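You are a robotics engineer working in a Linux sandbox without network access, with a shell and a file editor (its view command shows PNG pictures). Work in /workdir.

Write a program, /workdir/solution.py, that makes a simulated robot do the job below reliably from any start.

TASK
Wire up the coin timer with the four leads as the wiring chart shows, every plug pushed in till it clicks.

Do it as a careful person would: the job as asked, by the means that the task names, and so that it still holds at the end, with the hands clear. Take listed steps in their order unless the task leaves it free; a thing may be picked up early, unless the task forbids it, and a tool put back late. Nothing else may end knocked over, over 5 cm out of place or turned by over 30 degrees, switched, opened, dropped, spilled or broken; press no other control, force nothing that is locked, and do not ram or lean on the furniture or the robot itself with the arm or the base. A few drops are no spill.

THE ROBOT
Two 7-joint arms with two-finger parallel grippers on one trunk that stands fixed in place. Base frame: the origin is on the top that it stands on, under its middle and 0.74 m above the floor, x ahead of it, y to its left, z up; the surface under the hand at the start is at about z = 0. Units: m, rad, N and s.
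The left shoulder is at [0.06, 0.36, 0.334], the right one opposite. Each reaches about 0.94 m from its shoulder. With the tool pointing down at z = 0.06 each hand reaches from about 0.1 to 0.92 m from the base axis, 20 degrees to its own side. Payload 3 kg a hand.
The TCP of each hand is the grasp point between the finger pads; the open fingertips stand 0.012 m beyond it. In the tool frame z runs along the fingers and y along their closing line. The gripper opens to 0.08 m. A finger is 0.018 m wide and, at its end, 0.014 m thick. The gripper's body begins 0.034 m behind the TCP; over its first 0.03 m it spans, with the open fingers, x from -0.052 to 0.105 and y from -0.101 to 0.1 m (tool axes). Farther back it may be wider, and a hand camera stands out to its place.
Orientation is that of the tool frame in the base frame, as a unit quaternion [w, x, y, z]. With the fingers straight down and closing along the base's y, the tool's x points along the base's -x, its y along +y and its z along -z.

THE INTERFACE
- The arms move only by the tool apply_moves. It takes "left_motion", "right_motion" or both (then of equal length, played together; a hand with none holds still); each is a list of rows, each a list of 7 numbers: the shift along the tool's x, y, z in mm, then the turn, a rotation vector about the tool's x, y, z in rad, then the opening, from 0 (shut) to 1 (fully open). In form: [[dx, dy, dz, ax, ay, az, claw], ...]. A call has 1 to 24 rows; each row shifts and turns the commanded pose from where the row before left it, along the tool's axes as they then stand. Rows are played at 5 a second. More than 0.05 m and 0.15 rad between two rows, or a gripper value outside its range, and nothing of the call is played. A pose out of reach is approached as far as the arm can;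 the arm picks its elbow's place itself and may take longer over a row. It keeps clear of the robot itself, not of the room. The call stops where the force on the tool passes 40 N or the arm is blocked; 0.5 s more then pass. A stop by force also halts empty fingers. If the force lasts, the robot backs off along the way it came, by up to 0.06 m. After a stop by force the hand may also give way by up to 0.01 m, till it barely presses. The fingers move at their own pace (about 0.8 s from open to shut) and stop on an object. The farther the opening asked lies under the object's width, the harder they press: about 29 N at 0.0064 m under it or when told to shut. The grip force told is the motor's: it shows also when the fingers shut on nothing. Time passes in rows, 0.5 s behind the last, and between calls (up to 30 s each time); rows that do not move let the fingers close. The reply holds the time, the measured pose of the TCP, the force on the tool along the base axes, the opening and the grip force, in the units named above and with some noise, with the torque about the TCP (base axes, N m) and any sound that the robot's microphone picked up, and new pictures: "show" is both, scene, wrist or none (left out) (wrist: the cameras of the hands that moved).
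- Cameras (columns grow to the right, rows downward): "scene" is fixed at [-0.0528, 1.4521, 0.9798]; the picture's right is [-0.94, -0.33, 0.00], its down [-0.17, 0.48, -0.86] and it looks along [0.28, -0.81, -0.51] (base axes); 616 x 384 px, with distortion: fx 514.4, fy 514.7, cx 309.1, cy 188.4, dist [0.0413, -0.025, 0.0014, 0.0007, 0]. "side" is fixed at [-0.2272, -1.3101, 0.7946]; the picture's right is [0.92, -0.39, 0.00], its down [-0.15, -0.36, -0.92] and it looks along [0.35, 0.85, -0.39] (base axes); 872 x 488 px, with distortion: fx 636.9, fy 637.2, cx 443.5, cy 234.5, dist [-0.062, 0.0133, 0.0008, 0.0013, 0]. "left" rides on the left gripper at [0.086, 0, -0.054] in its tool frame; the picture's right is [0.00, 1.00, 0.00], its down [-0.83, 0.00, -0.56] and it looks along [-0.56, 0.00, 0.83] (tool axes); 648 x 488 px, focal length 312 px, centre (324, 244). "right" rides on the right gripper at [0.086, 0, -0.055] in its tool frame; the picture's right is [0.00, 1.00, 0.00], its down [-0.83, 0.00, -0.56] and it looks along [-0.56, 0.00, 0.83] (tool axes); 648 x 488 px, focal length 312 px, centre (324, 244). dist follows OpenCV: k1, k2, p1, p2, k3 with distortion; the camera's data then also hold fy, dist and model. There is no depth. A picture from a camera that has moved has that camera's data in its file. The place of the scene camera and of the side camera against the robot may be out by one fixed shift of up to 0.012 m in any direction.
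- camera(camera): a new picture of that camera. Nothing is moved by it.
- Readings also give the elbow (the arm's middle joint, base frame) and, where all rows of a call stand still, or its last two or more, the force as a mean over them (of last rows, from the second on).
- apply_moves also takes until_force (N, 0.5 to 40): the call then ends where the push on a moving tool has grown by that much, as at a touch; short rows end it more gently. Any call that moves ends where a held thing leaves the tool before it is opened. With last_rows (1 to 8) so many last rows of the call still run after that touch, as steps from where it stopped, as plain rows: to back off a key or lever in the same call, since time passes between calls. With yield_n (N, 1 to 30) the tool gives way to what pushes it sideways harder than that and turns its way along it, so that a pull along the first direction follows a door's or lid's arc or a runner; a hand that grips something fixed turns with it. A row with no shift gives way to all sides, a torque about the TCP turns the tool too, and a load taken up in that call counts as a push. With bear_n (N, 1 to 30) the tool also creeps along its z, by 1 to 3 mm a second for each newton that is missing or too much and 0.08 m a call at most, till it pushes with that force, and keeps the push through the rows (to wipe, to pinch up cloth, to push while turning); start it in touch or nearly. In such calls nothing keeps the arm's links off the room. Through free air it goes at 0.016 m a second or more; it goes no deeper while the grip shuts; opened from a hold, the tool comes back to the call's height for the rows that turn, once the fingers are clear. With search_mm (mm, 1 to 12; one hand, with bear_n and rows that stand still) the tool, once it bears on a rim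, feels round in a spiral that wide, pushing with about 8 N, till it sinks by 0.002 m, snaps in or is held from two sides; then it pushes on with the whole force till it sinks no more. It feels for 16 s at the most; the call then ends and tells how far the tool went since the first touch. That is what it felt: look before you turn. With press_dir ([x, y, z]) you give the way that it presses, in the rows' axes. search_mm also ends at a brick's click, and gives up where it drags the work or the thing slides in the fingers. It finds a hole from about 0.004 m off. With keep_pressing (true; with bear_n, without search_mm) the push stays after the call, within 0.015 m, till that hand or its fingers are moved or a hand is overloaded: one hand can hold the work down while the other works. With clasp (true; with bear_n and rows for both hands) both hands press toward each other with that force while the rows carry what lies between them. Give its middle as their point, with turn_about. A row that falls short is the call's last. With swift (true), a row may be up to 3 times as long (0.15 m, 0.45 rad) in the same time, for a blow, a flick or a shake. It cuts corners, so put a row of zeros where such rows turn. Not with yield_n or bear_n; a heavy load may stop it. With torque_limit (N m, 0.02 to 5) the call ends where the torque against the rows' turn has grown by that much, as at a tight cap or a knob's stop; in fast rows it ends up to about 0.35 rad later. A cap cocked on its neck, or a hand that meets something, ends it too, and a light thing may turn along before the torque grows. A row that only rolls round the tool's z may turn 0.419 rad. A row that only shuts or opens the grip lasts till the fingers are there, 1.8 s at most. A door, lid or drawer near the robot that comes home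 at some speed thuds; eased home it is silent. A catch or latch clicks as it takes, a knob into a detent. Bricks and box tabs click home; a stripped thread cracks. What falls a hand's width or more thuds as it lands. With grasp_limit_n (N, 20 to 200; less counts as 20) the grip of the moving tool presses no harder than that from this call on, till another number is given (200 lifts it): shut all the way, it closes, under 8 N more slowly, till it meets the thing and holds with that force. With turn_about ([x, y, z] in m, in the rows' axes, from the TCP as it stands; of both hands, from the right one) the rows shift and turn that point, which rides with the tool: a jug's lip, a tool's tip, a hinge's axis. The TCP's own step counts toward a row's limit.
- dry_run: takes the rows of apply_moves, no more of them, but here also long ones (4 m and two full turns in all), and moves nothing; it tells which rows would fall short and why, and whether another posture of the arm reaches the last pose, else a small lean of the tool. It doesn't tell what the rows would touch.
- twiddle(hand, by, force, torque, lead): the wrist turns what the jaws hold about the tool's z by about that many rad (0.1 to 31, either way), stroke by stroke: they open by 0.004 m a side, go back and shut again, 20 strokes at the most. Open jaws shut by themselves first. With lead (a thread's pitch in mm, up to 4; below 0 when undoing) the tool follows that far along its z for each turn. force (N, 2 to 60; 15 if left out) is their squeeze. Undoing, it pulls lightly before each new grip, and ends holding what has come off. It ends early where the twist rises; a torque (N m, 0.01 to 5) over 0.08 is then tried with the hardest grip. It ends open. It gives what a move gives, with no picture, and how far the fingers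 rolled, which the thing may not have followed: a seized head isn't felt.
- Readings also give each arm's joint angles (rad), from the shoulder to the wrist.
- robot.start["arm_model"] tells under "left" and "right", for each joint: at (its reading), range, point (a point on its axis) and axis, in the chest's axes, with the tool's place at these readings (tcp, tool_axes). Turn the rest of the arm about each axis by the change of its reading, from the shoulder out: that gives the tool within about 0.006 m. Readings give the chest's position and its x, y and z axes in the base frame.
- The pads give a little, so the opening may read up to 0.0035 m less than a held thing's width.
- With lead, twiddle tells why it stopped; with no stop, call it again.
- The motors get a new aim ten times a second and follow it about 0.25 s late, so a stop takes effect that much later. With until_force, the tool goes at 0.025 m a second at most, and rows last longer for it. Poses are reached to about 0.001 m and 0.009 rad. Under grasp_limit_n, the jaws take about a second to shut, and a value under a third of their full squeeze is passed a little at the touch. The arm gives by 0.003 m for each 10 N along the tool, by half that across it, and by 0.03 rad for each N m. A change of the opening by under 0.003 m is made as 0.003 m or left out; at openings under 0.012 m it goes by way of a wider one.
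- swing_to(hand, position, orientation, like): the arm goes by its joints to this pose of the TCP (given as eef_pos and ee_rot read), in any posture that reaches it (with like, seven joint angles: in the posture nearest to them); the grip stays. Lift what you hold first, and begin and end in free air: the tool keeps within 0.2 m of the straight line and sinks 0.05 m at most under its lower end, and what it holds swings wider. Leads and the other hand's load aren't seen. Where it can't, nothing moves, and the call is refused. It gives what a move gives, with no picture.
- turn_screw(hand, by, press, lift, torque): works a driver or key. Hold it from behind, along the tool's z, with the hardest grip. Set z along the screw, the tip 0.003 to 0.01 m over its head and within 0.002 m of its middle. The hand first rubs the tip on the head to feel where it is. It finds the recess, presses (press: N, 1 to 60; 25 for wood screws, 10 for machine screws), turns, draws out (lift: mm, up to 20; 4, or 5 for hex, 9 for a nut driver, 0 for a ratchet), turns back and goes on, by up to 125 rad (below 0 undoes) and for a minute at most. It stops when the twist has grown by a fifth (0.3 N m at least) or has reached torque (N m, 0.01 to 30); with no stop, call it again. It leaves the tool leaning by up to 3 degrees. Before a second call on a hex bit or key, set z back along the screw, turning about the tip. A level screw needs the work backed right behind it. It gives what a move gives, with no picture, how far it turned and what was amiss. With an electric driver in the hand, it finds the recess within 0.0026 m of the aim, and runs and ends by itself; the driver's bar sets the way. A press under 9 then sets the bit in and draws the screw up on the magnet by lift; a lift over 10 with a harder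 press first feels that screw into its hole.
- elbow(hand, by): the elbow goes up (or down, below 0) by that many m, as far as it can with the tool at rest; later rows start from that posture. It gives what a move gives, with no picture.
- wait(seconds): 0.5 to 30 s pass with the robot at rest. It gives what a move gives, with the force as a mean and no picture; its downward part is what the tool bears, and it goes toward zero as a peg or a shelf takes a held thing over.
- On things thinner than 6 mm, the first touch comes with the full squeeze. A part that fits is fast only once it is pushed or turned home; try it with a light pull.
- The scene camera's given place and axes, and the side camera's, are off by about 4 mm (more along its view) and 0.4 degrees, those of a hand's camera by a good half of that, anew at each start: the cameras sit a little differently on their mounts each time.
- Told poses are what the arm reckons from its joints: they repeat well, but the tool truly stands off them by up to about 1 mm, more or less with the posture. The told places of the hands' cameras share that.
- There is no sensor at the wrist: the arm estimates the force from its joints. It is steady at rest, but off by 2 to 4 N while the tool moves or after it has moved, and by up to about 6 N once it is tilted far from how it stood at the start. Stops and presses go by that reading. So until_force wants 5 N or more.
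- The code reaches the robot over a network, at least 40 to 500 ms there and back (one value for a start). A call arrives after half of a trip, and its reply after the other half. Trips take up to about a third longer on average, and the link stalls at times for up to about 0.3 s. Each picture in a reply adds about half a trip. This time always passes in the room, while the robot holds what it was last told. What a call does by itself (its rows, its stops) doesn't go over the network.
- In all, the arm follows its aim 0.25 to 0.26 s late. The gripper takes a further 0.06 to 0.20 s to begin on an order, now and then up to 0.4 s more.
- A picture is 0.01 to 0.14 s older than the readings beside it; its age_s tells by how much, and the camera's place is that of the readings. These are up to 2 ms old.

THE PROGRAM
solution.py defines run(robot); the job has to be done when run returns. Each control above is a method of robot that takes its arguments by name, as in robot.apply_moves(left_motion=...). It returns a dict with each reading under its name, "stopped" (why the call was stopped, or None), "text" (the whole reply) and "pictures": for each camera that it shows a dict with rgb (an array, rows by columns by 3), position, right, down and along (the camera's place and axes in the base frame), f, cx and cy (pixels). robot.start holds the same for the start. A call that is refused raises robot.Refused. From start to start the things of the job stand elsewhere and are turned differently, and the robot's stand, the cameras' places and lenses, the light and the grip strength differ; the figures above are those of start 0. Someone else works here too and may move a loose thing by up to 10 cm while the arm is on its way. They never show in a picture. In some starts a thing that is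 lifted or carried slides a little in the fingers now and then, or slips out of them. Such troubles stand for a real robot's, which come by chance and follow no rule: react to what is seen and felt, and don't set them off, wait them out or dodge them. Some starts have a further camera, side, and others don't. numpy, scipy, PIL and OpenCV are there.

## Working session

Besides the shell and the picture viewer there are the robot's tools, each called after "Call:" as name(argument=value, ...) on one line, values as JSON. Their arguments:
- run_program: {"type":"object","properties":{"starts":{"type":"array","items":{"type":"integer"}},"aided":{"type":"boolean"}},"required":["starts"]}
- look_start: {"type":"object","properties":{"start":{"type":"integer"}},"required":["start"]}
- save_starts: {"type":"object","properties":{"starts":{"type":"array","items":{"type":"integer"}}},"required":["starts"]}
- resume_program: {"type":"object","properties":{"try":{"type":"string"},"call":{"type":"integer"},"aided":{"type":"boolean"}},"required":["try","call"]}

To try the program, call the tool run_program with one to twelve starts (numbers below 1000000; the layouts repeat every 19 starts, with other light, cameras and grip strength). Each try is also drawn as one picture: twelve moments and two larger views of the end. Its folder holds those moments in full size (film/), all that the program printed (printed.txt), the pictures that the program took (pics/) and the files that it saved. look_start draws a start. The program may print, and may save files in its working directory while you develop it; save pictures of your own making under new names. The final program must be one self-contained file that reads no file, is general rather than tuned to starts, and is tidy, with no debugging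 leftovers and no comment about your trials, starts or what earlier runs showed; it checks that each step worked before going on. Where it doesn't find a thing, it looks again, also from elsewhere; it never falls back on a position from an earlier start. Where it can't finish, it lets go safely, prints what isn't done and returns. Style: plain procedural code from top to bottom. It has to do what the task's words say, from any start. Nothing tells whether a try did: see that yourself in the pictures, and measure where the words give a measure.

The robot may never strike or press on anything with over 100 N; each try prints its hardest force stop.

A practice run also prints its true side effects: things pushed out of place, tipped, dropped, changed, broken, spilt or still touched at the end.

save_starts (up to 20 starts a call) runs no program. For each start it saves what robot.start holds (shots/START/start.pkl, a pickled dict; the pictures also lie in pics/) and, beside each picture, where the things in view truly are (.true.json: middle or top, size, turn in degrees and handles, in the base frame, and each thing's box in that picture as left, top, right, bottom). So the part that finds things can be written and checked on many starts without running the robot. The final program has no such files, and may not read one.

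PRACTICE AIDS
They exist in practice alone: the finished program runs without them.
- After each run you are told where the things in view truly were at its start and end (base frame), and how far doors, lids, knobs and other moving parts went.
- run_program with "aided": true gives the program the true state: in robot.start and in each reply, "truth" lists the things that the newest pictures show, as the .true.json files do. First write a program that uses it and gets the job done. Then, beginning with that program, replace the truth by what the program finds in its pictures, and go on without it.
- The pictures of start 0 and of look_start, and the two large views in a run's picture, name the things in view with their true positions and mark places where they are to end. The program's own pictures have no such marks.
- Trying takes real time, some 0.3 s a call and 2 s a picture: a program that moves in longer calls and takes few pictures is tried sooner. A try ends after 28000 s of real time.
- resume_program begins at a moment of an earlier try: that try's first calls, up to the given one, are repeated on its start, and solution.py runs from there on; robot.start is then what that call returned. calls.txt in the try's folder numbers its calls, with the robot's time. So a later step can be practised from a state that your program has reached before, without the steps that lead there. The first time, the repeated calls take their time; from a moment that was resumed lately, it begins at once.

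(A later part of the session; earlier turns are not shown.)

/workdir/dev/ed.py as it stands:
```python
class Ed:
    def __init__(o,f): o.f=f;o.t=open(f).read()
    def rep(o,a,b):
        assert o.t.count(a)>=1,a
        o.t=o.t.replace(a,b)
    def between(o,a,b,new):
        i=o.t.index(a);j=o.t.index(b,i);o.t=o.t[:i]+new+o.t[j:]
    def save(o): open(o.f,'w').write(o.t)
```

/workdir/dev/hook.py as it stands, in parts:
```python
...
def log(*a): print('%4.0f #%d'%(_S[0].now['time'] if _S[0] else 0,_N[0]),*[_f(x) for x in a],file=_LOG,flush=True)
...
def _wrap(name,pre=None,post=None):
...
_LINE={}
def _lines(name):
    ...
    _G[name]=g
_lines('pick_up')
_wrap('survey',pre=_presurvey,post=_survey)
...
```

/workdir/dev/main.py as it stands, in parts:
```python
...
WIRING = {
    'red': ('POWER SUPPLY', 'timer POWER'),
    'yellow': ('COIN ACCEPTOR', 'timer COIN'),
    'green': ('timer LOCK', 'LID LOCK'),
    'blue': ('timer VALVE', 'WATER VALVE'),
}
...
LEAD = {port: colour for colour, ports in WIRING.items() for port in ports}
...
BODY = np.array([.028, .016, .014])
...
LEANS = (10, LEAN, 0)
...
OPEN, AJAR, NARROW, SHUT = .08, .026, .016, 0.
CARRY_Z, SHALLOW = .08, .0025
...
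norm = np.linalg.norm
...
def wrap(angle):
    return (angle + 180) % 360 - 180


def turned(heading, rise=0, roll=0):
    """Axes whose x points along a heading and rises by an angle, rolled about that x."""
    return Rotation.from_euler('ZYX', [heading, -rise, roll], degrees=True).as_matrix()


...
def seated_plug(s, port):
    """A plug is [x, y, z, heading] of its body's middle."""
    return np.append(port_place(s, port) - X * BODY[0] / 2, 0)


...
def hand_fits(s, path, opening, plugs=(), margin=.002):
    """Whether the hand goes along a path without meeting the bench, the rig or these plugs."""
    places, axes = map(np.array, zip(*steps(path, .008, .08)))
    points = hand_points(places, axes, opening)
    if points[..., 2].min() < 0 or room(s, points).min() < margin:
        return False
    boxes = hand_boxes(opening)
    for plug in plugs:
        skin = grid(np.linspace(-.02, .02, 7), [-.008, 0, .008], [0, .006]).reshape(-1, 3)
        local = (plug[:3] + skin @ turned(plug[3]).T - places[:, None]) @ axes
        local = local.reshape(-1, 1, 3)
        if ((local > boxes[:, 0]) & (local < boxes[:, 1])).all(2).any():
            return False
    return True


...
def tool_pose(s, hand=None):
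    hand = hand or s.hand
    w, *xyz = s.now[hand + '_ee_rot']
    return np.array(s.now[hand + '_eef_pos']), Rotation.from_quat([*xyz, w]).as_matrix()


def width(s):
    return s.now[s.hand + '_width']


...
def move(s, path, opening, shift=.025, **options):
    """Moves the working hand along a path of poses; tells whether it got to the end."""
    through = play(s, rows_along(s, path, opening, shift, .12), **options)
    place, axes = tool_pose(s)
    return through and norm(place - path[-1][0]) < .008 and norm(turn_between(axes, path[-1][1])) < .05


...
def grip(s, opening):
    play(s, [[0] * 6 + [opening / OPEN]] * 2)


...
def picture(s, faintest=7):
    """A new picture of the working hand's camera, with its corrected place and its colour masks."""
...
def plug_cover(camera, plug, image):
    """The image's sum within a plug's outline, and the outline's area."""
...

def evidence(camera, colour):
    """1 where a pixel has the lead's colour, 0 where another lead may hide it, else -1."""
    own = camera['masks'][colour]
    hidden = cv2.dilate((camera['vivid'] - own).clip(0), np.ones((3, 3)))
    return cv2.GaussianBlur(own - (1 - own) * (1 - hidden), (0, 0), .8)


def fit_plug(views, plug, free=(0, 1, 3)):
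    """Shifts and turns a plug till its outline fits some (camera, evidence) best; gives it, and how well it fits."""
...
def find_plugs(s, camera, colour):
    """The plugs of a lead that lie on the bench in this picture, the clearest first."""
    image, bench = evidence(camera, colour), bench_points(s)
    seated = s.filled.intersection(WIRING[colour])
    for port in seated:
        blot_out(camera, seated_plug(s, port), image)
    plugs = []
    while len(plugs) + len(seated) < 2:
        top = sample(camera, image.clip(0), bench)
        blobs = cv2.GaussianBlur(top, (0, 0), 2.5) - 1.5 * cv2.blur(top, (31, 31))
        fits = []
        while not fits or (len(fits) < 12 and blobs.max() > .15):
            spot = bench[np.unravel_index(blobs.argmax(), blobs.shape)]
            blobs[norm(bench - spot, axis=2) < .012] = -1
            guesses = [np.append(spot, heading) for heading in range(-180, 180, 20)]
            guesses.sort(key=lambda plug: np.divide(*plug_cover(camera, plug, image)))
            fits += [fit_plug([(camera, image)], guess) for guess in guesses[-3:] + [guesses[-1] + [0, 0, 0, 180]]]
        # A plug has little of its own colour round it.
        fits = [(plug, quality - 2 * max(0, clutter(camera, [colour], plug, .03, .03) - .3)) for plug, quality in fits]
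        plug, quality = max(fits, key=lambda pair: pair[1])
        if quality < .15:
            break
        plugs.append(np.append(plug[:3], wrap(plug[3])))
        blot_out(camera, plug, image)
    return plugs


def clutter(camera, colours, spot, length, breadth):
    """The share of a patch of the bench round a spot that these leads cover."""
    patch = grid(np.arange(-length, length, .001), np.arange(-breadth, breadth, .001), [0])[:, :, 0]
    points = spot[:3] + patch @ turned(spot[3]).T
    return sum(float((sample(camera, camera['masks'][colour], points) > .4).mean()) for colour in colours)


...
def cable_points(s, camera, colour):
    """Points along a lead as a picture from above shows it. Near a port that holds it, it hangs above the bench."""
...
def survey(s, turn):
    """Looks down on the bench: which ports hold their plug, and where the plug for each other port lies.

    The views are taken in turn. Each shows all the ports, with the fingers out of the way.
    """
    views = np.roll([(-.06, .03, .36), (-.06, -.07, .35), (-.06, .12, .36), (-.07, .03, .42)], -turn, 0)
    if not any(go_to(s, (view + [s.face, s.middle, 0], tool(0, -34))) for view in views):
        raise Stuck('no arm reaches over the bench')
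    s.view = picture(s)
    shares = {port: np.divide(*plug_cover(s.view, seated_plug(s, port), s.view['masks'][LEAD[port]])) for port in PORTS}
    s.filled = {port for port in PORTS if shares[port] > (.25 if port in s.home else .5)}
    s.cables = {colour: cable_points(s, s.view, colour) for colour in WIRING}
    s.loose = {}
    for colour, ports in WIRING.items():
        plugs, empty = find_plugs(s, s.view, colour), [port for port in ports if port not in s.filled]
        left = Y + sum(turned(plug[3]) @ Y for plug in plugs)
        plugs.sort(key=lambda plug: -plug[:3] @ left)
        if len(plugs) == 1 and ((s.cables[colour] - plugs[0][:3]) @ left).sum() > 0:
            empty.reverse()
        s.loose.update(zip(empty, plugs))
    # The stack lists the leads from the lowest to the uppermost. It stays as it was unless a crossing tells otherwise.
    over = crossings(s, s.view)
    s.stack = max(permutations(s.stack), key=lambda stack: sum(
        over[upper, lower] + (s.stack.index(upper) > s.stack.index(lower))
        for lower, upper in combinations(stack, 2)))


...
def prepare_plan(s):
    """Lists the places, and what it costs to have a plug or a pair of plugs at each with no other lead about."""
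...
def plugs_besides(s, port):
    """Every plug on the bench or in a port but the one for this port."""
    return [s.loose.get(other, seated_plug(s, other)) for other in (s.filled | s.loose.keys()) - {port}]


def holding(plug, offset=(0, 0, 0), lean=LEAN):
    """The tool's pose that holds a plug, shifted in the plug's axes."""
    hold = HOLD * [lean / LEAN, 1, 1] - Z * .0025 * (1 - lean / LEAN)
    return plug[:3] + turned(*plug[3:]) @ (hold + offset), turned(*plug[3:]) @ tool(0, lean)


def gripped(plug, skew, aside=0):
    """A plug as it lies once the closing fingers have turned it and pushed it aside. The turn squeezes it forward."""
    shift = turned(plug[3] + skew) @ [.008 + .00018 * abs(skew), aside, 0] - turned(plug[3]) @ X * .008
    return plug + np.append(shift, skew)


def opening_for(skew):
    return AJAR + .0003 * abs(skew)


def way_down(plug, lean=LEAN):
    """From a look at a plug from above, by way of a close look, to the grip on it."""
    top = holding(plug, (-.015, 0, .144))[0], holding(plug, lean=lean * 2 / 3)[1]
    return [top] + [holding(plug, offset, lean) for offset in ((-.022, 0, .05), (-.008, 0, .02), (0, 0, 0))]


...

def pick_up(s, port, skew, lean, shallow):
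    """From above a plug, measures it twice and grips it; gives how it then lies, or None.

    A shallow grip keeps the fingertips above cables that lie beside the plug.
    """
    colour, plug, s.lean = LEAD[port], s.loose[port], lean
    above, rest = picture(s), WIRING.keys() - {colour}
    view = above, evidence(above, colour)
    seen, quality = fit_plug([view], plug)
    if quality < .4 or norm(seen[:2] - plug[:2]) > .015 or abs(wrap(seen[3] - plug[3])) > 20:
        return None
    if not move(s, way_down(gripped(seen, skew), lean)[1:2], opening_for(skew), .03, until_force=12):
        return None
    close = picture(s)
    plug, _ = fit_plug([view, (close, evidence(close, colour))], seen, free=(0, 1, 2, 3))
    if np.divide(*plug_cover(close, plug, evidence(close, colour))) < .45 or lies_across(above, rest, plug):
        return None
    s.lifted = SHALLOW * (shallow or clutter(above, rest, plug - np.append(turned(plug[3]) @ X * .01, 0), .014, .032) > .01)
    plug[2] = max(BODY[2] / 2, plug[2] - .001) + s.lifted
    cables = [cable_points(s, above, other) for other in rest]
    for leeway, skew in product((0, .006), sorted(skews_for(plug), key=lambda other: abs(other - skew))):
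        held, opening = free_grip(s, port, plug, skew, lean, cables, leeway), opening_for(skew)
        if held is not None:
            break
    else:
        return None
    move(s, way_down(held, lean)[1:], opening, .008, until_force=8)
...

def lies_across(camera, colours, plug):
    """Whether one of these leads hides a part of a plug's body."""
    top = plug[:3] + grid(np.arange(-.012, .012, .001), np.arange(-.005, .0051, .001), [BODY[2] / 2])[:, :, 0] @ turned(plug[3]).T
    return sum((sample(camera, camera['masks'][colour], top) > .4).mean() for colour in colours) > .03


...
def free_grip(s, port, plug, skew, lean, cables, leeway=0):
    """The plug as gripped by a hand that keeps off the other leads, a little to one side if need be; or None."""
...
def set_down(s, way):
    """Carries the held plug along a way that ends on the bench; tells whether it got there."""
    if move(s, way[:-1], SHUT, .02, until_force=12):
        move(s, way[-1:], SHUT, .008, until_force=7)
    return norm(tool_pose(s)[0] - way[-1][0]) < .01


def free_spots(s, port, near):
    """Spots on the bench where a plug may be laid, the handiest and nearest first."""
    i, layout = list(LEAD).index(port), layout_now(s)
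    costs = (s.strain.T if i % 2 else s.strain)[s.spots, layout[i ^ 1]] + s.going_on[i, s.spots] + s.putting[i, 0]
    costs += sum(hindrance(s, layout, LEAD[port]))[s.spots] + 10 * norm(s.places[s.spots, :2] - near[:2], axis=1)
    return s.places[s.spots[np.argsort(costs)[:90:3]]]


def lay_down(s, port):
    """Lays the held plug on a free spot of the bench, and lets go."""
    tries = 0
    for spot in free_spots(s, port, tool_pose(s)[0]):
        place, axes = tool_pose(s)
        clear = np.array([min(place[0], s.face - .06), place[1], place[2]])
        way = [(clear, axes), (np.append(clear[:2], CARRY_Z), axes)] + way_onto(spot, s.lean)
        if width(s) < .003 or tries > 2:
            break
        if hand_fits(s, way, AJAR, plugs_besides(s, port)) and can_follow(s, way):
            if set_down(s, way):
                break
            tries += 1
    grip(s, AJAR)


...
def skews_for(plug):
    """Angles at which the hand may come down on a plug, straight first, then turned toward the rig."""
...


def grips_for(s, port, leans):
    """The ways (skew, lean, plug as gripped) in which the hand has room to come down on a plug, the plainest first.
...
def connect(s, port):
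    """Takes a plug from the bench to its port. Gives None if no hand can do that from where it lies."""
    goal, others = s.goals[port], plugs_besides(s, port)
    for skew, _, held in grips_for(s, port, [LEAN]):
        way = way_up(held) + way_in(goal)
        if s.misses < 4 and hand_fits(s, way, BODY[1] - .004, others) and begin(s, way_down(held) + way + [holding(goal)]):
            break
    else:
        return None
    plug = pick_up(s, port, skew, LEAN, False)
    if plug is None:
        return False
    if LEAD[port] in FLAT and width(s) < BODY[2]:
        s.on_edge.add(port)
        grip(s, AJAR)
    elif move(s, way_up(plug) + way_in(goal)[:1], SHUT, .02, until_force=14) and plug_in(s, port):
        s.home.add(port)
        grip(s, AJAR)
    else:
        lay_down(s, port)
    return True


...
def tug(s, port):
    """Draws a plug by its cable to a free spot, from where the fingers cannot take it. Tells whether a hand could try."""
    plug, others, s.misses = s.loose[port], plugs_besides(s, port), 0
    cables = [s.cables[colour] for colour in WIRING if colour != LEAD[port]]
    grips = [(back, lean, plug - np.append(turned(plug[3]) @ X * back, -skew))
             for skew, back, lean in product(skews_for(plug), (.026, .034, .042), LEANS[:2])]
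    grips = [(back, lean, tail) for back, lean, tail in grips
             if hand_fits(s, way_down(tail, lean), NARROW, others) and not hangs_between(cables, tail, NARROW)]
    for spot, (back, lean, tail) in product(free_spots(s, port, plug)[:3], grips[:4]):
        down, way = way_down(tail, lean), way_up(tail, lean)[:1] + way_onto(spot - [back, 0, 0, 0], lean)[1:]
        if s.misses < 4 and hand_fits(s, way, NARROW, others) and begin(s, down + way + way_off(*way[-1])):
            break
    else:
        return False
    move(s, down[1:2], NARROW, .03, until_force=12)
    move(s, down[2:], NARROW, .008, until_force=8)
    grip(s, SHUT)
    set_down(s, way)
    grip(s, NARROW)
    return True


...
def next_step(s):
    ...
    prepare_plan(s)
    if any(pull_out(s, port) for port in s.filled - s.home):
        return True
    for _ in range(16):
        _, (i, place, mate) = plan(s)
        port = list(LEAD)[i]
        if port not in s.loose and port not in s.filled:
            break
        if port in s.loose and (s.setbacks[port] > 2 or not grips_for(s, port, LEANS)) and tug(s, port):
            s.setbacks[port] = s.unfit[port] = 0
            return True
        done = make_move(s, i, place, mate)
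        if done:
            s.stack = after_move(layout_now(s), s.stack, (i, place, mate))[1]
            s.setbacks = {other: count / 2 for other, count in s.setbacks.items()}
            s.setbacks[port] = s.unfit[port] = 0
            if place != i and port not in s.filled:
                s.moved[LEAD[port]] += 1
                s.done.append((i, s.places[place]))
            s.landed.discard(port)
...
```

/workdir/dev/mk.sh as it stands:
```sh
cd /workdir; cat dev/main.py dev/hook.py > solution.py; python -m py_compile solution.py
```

```bash
cd /workdir/dev; cat > e13.py <<'EOF'
from ed import *
e=Ed('main.py')
e.rep('''def evidence(camera, colour):''','''def plug_share(camera, plug, image):
    return np.divide(*plug_cover(camera, plug, image))


def evidence(camera, colour):''')
e.rep("np.divide(*plug_cover(camera, plug, image)))\n            fits","plug_share(camera, plug, image))\n            fits")
e.rep("np.divide(*plug_cover(s.view, seated_plug(s, port), s.view['masks'][LEAD[port]]))","plug_share(s.view, seated_plug(s, port), s.view['masks'][LEAD[port]])")
e.rep("    return plug + np.append(shift, skew)\n","    return np.r_[plug[:3] + shift, plug[3] + skew, plug[4:]]\n")
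e.between("def pick_up(","def lies_across(",'''def measure(s, port, skew, lean):
    """Measures a plug from above and from close by. Gives the first picture, the plug and its pitch; or None."""
    colour, plug, above = LEAD[port], s.loose[port], picture(s)
    view = above, evidence(above, colour)
    seen, quality = fit_plug([view], plug)
    if quality < .4 or norm(seen[:2] - plug[:2]) > .015 or abs(wrap(seen[3] - plug[3])) > 20:
        return None
    if not move(s, way_down(gripped(seen, skew), lean)[1:2], opening_for(skew), .03, until_force=12):
        return None
    close = picture(s)
    image = evidence(close, colour)
    plug, _ = fit_plug([view, (close, image)], np.append(seen, 0), free=range(4))
    # A plug shows little more than its rear if its stiff cable holds that up.
    if plug_share(close, plug, image) < .55:
        dipped, _ = fit_plug([view, (close, image)], np.append(seen + [0, 0, .003, 0], -16), free=range(5))
        plug = dipped if -25 < dipped[4] < -3 else plug
    return (above, plug[:4], plug[4]) if plug_share(close, plug, image) > .45 else None


def pick_up(s, port, skew, lean, shallow):
    """From above a plug, measures it and grips it; gives how it then lies, or None.

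    A shallow grip keeps the fingertips above cables that lie beside the plug.
    """
    measured, rest, s.lean = measure(s, port, skew, lean), WIRING.keys() - {LEAD[port]}, lean
    if measured is None:
        return None
    above, plug, dip = measured
    if lies_across(above, rest, plug):
        return None
    s.lifted = SHALLOW * (shallow or clutter(above, rest, plug - np.append(turned(plug[3]) @ X * .01, 0), .014, .032) > .01)
    plug[2] = max(BODY[2] / 2, plug[2] - .001) + s.lifted
    cables = [cable_points(s, above, other) for other in rest]
    for leeway, pitch, skew in product((0, .006), sorted({dip, 0}), sorted(skews_for(plug), key=lambda other: abs(other - skew))):
        held, opening = free_grip(s, port, np.append(plug, pitch), skew, lean, cables, leeway), opening_for(skew)
        if held is not None:
            break
    else:
        return None
    move(s, way_down(held, lean)[1:], opening, .008, until_force=8)
    if norm(tool_pose(s)[0] - holding(held, lean=lean)[0]) > (.0065 if shallow else .004):
        return None
    grip(s, SHUT)
    if not .011 < width(s) < BODY[1]:
        grip(s, opening)
        return None
    return held[:4]


''')
e.rep('''    """Takes a plug from the bench to its port. Gives None if no hand can do that from where it lies."""''','''    """Takes a plug from the bench to its port, and tells whether it clicked. Gives None if no hand can do that."""''')
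e.rep('''    else:
        lay_down(s, port)
    return True


def shift(''','''    else:
        lay_down(s, port)
    return port in s.home


def shift(''')
e.rep('''    """Draws a plug by its cable to a free spot, from where the fingers cannot take it. Tells whether a hand could try."""
    plug, others, s.misses = s.loose[port], plugs_besides(s, port), 0
''','''    """Draws a plug by its cable to a free spot, from where the fingers cannot take it. Gives None if no hand can do that."""
    plug, others, s.misses = s.loose[port], plugs_besides(s, port), 0
''')
e.rep('''    else:
        return False
    move(s, down[1:2], NARROW, .03, until_force=12)
    move(s, down[2:], NARROW, .008, until_force=8)
    grip(s, SHUT)
    set_down(s, way)
    grip(s, NARROW)
    return True
''','''    else:
        return None
    if not move(s, down[1:2], NARROW, .03, until_force=12) or not move(s, down[2:], NARROW, .008, until_force=8):
        return False
    grip(s, SHUT)
    drawn = width(s) > .001 and set_down(s, way)
    grip(s, NARROW)
    return drawn
''')
e.rep('''        if port in s.loose and (s.setbacks[port] > 2 or not grips_for(s, port, LEANS)) and tug(s, port):
            s.setbacks[port] = s.unfit[port] = 0
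            return True
''','''        if port in s.loose and (s.setbacks[port] > s.dice.uniform(1, 6) or not grips_for(s, port, LEANS)):
            drawn = tug(s, port)
            if drawn is not None:
                s.setbacks[port] = s.setbacks[port] / 2 if drawn else s.setbacks[port] + 1
                return True
''')
e.save()
e=Ed('hook.py')
e.rep("_lines('pick_up')","_lines('pick_up');_lines('measure')\n_wrap('measure',post=lambda r,s,*a:log('  measure None',_LINE.get('measure')) if r is None else r[2] and log('  dip',r[2]))")
e.save()
EOF
python e13.py; cat main.py hook.py > ../solution.py; cat >> ../solution.py <<'EOF'
def wire_up(s):
    for port in list(LEAD)[2:]:
        survey(s,0);prepare_plan(s)
        if port in s.loose:
            log('target',port,free_spots(s,port,s.loose[port])[0]);tug(s,port)
    survey(s,0)
_wrap('set_down',pre=lambda s,w:log('  width',width(s)*1000))
def size_up_reach(s,f=size_up_reach): f(s)
EOF
cd ..; python -m py_compile solution.py
```

```text
(no output)
```

Call:
run_program(starts=[0,1], aided=true)

```text
start 0: the program ran to its end; ended at 199 s after 101 calls; force stops 0; side effects: none; picture: runs/027_start0/film.png
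truly, at the start (base frame, m): green lead middle [0.263, 0.317, 0.003]; green plug middle [0.362, 0.394, 0.007], turned -81.0 degrees; green plug middle [0.382, 0.275, 0.007], turned -81.0 degrees; red lead middle [0.283, 0.088, 0.003]; red plug middle [0.398, 0.135, 0.007], turned -97.0 degrees; red plug middle [0.384, 0.016, 0.007], turned -97.0 degrees; blue lead middle [0.28, -0.008, 0.004]; blue plug middle [0.375, 0.071, 0.007], turned -79.0 degrees; blue plug middle [0.398, -0.047, 0.007], turned -79.0 degrees; yellow lead middle [0.26, -0.194, 0.003]; yellow plug middle [0.361, -0.12, 0.007], turned -83.0 degrees; yellow plug middle [0.377, -0.239, 0.007], turned -83.0 degrees; wiring chart middle [0.641, 0.073, 0.163], turned -87.0 degrees
truly, at the end (base frame, m): green lead middle [0.243, 0.311, 0.003]; green plug middle [0.366, 0.354, 0.007], turned -93.0 degrees; green plug middle [0.341, 0.252, 0.007], turned -91.0 degrees; red lead middle [0.283, 0.088, 0.003]; red plug middle [0.398, 0.135, 0.007], turned -97.0 degrees; red plug middle [0.384, 0.016, 0.007], turned -97.0 degrees; blue lead middle [0.235, 0.003, 0.004]; blue plug middle [0.337, 0.11, 0.007], turned -63.0 degrees; blue plug middle [0.339, -0.059, 0.007], turned -86.0 degrees; yellow lead middle [0.259, -0.127, 0.004]; yellow plug middle [0.341, -0.002, 0.007], turned -65.0 degrees; yellow plug middle [0.378, -0.235, 0.007], turned -106.0 degrees; wiring chart middle [0.641, 0.073, 0.163], turned -87.0 degrees; chestnut jelly bar middle [0.29, 0.74, 0.012], turned -95.0 degrees
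All four leads are plugged in.

start 1: the program ran to its end; ended at 246 s after 109 calls; force stops 0; side effects: none; picture: runs/027_start1/film.png
truly, at the start (base frame, m): green lead middle [0.281, 0.301, 0.004]; green plug middle [0.407, 0.3, 0.007], turned -119.0 degrees; green plug middle [0.349, 0.195, 0.007], turned -119.0 degrees; red lead middle [0.27, 0.242, 0.003]; red plug middle [0.394, 0.248, 0.007], turned -116.0 degrees; red plug middle [0.341, 0.14, 0.007], turned -116.0 degrees; blue lead middle [0.26, 0.023, 0.003]; blue plug middle [0.368, 0.085, 0.007], turned -89.0 degrees; blue plug middle [0.37, -0.035, 0.007], turned -89.0 degrees; yellow lead middle [0.21, -0.127, 0.003]; yellow plug middle [0.336, -0.13, 0.007], turned -120.0 degrees; yellow plug middle [0.276, -0.234, 0.007], turned -120.0 degrees; wiring chart middle [0.627, 0.124, 0.163], turned -92.0 degrees
truly, at the end (base frame, m): green lead middle [0.234, 0.295, 0.004]; green plug middle [0.368, 0.327, 0.007], turned -97.0 degrees; green plug middle [0.315, 0.227, 0.007], turned -91.0 degrees; red lead middle [0.27, 0.242, 0.003]; red plug middle [0.394, 0.248, 0.007], turned -116.0 degrees; red plug middle [0.341, 0.14, 0.007], turned -116.0 degrees; blue lead middle [0.246, 0.006, 0.003]; blue plug middle [0.363, 0.037, 0.007], turned -108.0 degrees; blue plug middle [0.34, -0.074, 0.007], turned -96.0 degrees; yellow lead middle [0.196, -0.075, 0.004]; yellow plug middle [0.316, 0.001, 0.007], turned -80.0 degrees; yellow plug middle [0.295, -0.148, 0.007], turned -91.0 degrees; pine sprig middle [0.368, -0.764, 0.07], turned -90.0 degrees; wiring chart middle [0.627, 0.124, 0.163], turned -92.0 degrees; sprig stand middle [0.33, -0.8, 0.014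], turned -90.0 degrees
All four leads are plugged in.
```

```bash
cd /workdir/dev; for k in 0 1; do grep -v "odd" ../runs/027_start$k/log.txt | cut -c1-200; done
```

```text
  20 #14 rig 440.5 90.5 [2.8 -3.0 0.3] [-0.5 0.3 2.6]
  20 #14 rolls
  29 #17 SURVEY@14 home 0 rL[41 45 -8] rR[55 -74 -6] yL[81 -211 6] yR[65 -330 5] gL[79 305 11] gR[58 186 10] bL[64 -19 10] bR[41 -137 10] / stack rygb b>r:12
  29 #17 target yL [100 -100 0]
  57 #30   width 4.6
  66 #33 TUG yL True
  71 #37 SURVEY@33 home 0 rL[42 47 -8] rR[56 -73 -7] yL[102 -91 20] yR[65 -323 -21] gL[81 306 11] gR[61 187 10] bL[65 -17 10] bR[42 -135 10] / stack rgby y>b:18 b>r:13
  71 #37 target yR [75 -238 0]
  87 #44 TUG yR False
  93 #48 SURVEY@44 home 0 rL[41 47 -7] rR[57 -73 -6] yL[101 -92 21] yR[64 -321 -16] gL[81 306 10] gR[61 187 10] bL[65 -17 10] bR[43 -135 10] / stack rgby y>b:16 b>r:15 b>y:2
  93 #48 target gL [75 262 0]
 118 #58   width 4.9
 123 #61 TUG gL True
 127 #64 SURVEY@61 home 0 rL[41 45 -7] rR[56 -75 -8] yL[100 -94 22] yR[63 -325 -18] gL[74 265 -2] gR[59 186 10] bL[64 -19 10] bR[41 -138 9] / stack rgby r>y:2 r>b:3 y>b:17 b>r:12 b>y:1
 127 #64 target gR [100 163 0]
 139 #69   width 5.3
 145 #72 TUG gR True
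 149 #75 SURVEY@72 home 0 rL[41 45 -8] rR[55 -75 -6] yL[100 -94 20] yR[63 -325 -18] gL[74 265 -2] gR[101 163 0] bL[64 -19 10] bR[41 -138 9] / stack rgby r>y:3 r>b:3 y>b:12 b>r:12 b>y:3
 149 #75 target bL [100 12 0]
 162 #81   width 4.9
 168 #84 TUG bL True
 174 #88 SURVEY@84 home 0 rL[41 45 -8] rR[55 -75 -6] yL[101 -94 22] yR[64 -325 -19] gL[74 265 -2] gR[101 163 1] bL[103 20 22] bR[41 -137 10] / stack rgby r>b:2 y>b:17 b>r:4
 174 #88 target bR [100 -150 0]
 187 #94   width 5.3
 193 #97 TUG bR True
 199 #101 SURVEY@97 home 0 rL[40 45 -8] rR[56 -75 -7] yL[101 -94 21] yR[63 -325 -18] gL[74 265 -2] gR[101 163 1] bL[102 20 26] bR[100 -150 2] / stack rgby r>y:3 r>b:2 y>b:18 b>r:6 b>y:1
 199 #101 END real 401 cpu 19 
  24 #14 rig 440.5 90.0 [0.7 -1.1 0.8] [-3.8 -1.0 4.0]
  24 #14 rolls
  34 #17 SURVEY@14 home 0 rL[44 159 -26] rR[97 51 -25] yL[106 -219 -31] yR[165 -322 -30] gL[33 212 -28] gR[91 107 -28] bL[71 -5 1] bR[70 -125 0] / stack rygb g>r:8
  34 #17 target yL [125 -88 0]
  62 #28   width 4.8
  71 #31 TUG yL True
  78 #35 SURVEY@31 home 0 rL[45 160 -25] rR[98 52 -26] yL[126 -88 6] yR[166 -321 -36] gL[34 213 -28] gR[93 108 -28] bL[72 -4 0] bR[71 -125 0] / stack rgby y>b:15 g>r:7
  78 #35 target yR [150 -238 0]
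  93 #41   width 2.6
 100 #44 TUG yR True
 106 #48 SURVEY@44 home 0 rL[45 160 -26] rR[99 52 -25] yL[125 -89 8] yR[149 -237 -2] gL[35 214 -28] gR[93 108 -28] bL[73 -4 0] bR[71 -125 0] / stack rgby y>b:17 g>r:9 b>y:1
 106 #48 target gL [75 238 0]
 135 #59   width 4.4
 141 #62 TUG gL True
 146 #65 SURVEY@62 home 0 rL[44 159 -26] rR[98 51 -26] yL[125 -89 8] yR[148 -237 -2] gL[73 237 -7] gR[92 106 -24] bL[71 -5 -1] bR[69 -125 0] / stack rgby y>b:20 g>r:13
 146 #65 target gR [125 138 0]
 160 #70   width 5.2
 167 #73 TUG gR True
 172 #76 SURVEY@73 home 0 rL[44 159 -25] rR[98 51 -26] yL[125 -90 8] yR[147 -238 -2] gL[72 237 -7] gR[126 138 0] bL[71 -5 0] bR[69 -125 0] / stack rgby r>y:1 r>g:2 y>b:19 g>r:12
 172 #76 target bL [75 -50 0]
 187 #82   width 5.6
 194 #85 TUG bL True
 200 #89 SURVEY@85 home 0 rL[45 159 -25] rR[98 51 -26] yL[125 -90 8] yR[148 -238 -2] gL[73 237 -7] gR[126 137 0] bL[77 -52 -17] bR[70 -125 0] / stack rgby r>g:1 y>b:18 g>r:12 b>y:1
 200 #89 target bR [100 -162 0]
 233 #102   width 5.2
 240 #105 TUG bR True
 246 #109 SURVEY@105 home 0 rL[46 160 -25] rR[99 51 -26] yL[128 -89 9] yR[149 -237 -2] gL[74 239 -7] gR[128 139 0] bL[77 -52 -19] bR[100 -163 -6] / stack rgby r>g:2 y>b:19 g>r:11 b>y:2
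 246 #109 END real 453 cpu 19.2 
```

```bash
cd /workdir/dev; cp main.py main_v10.py; sh mk.sh
```

```text
(no output)
```

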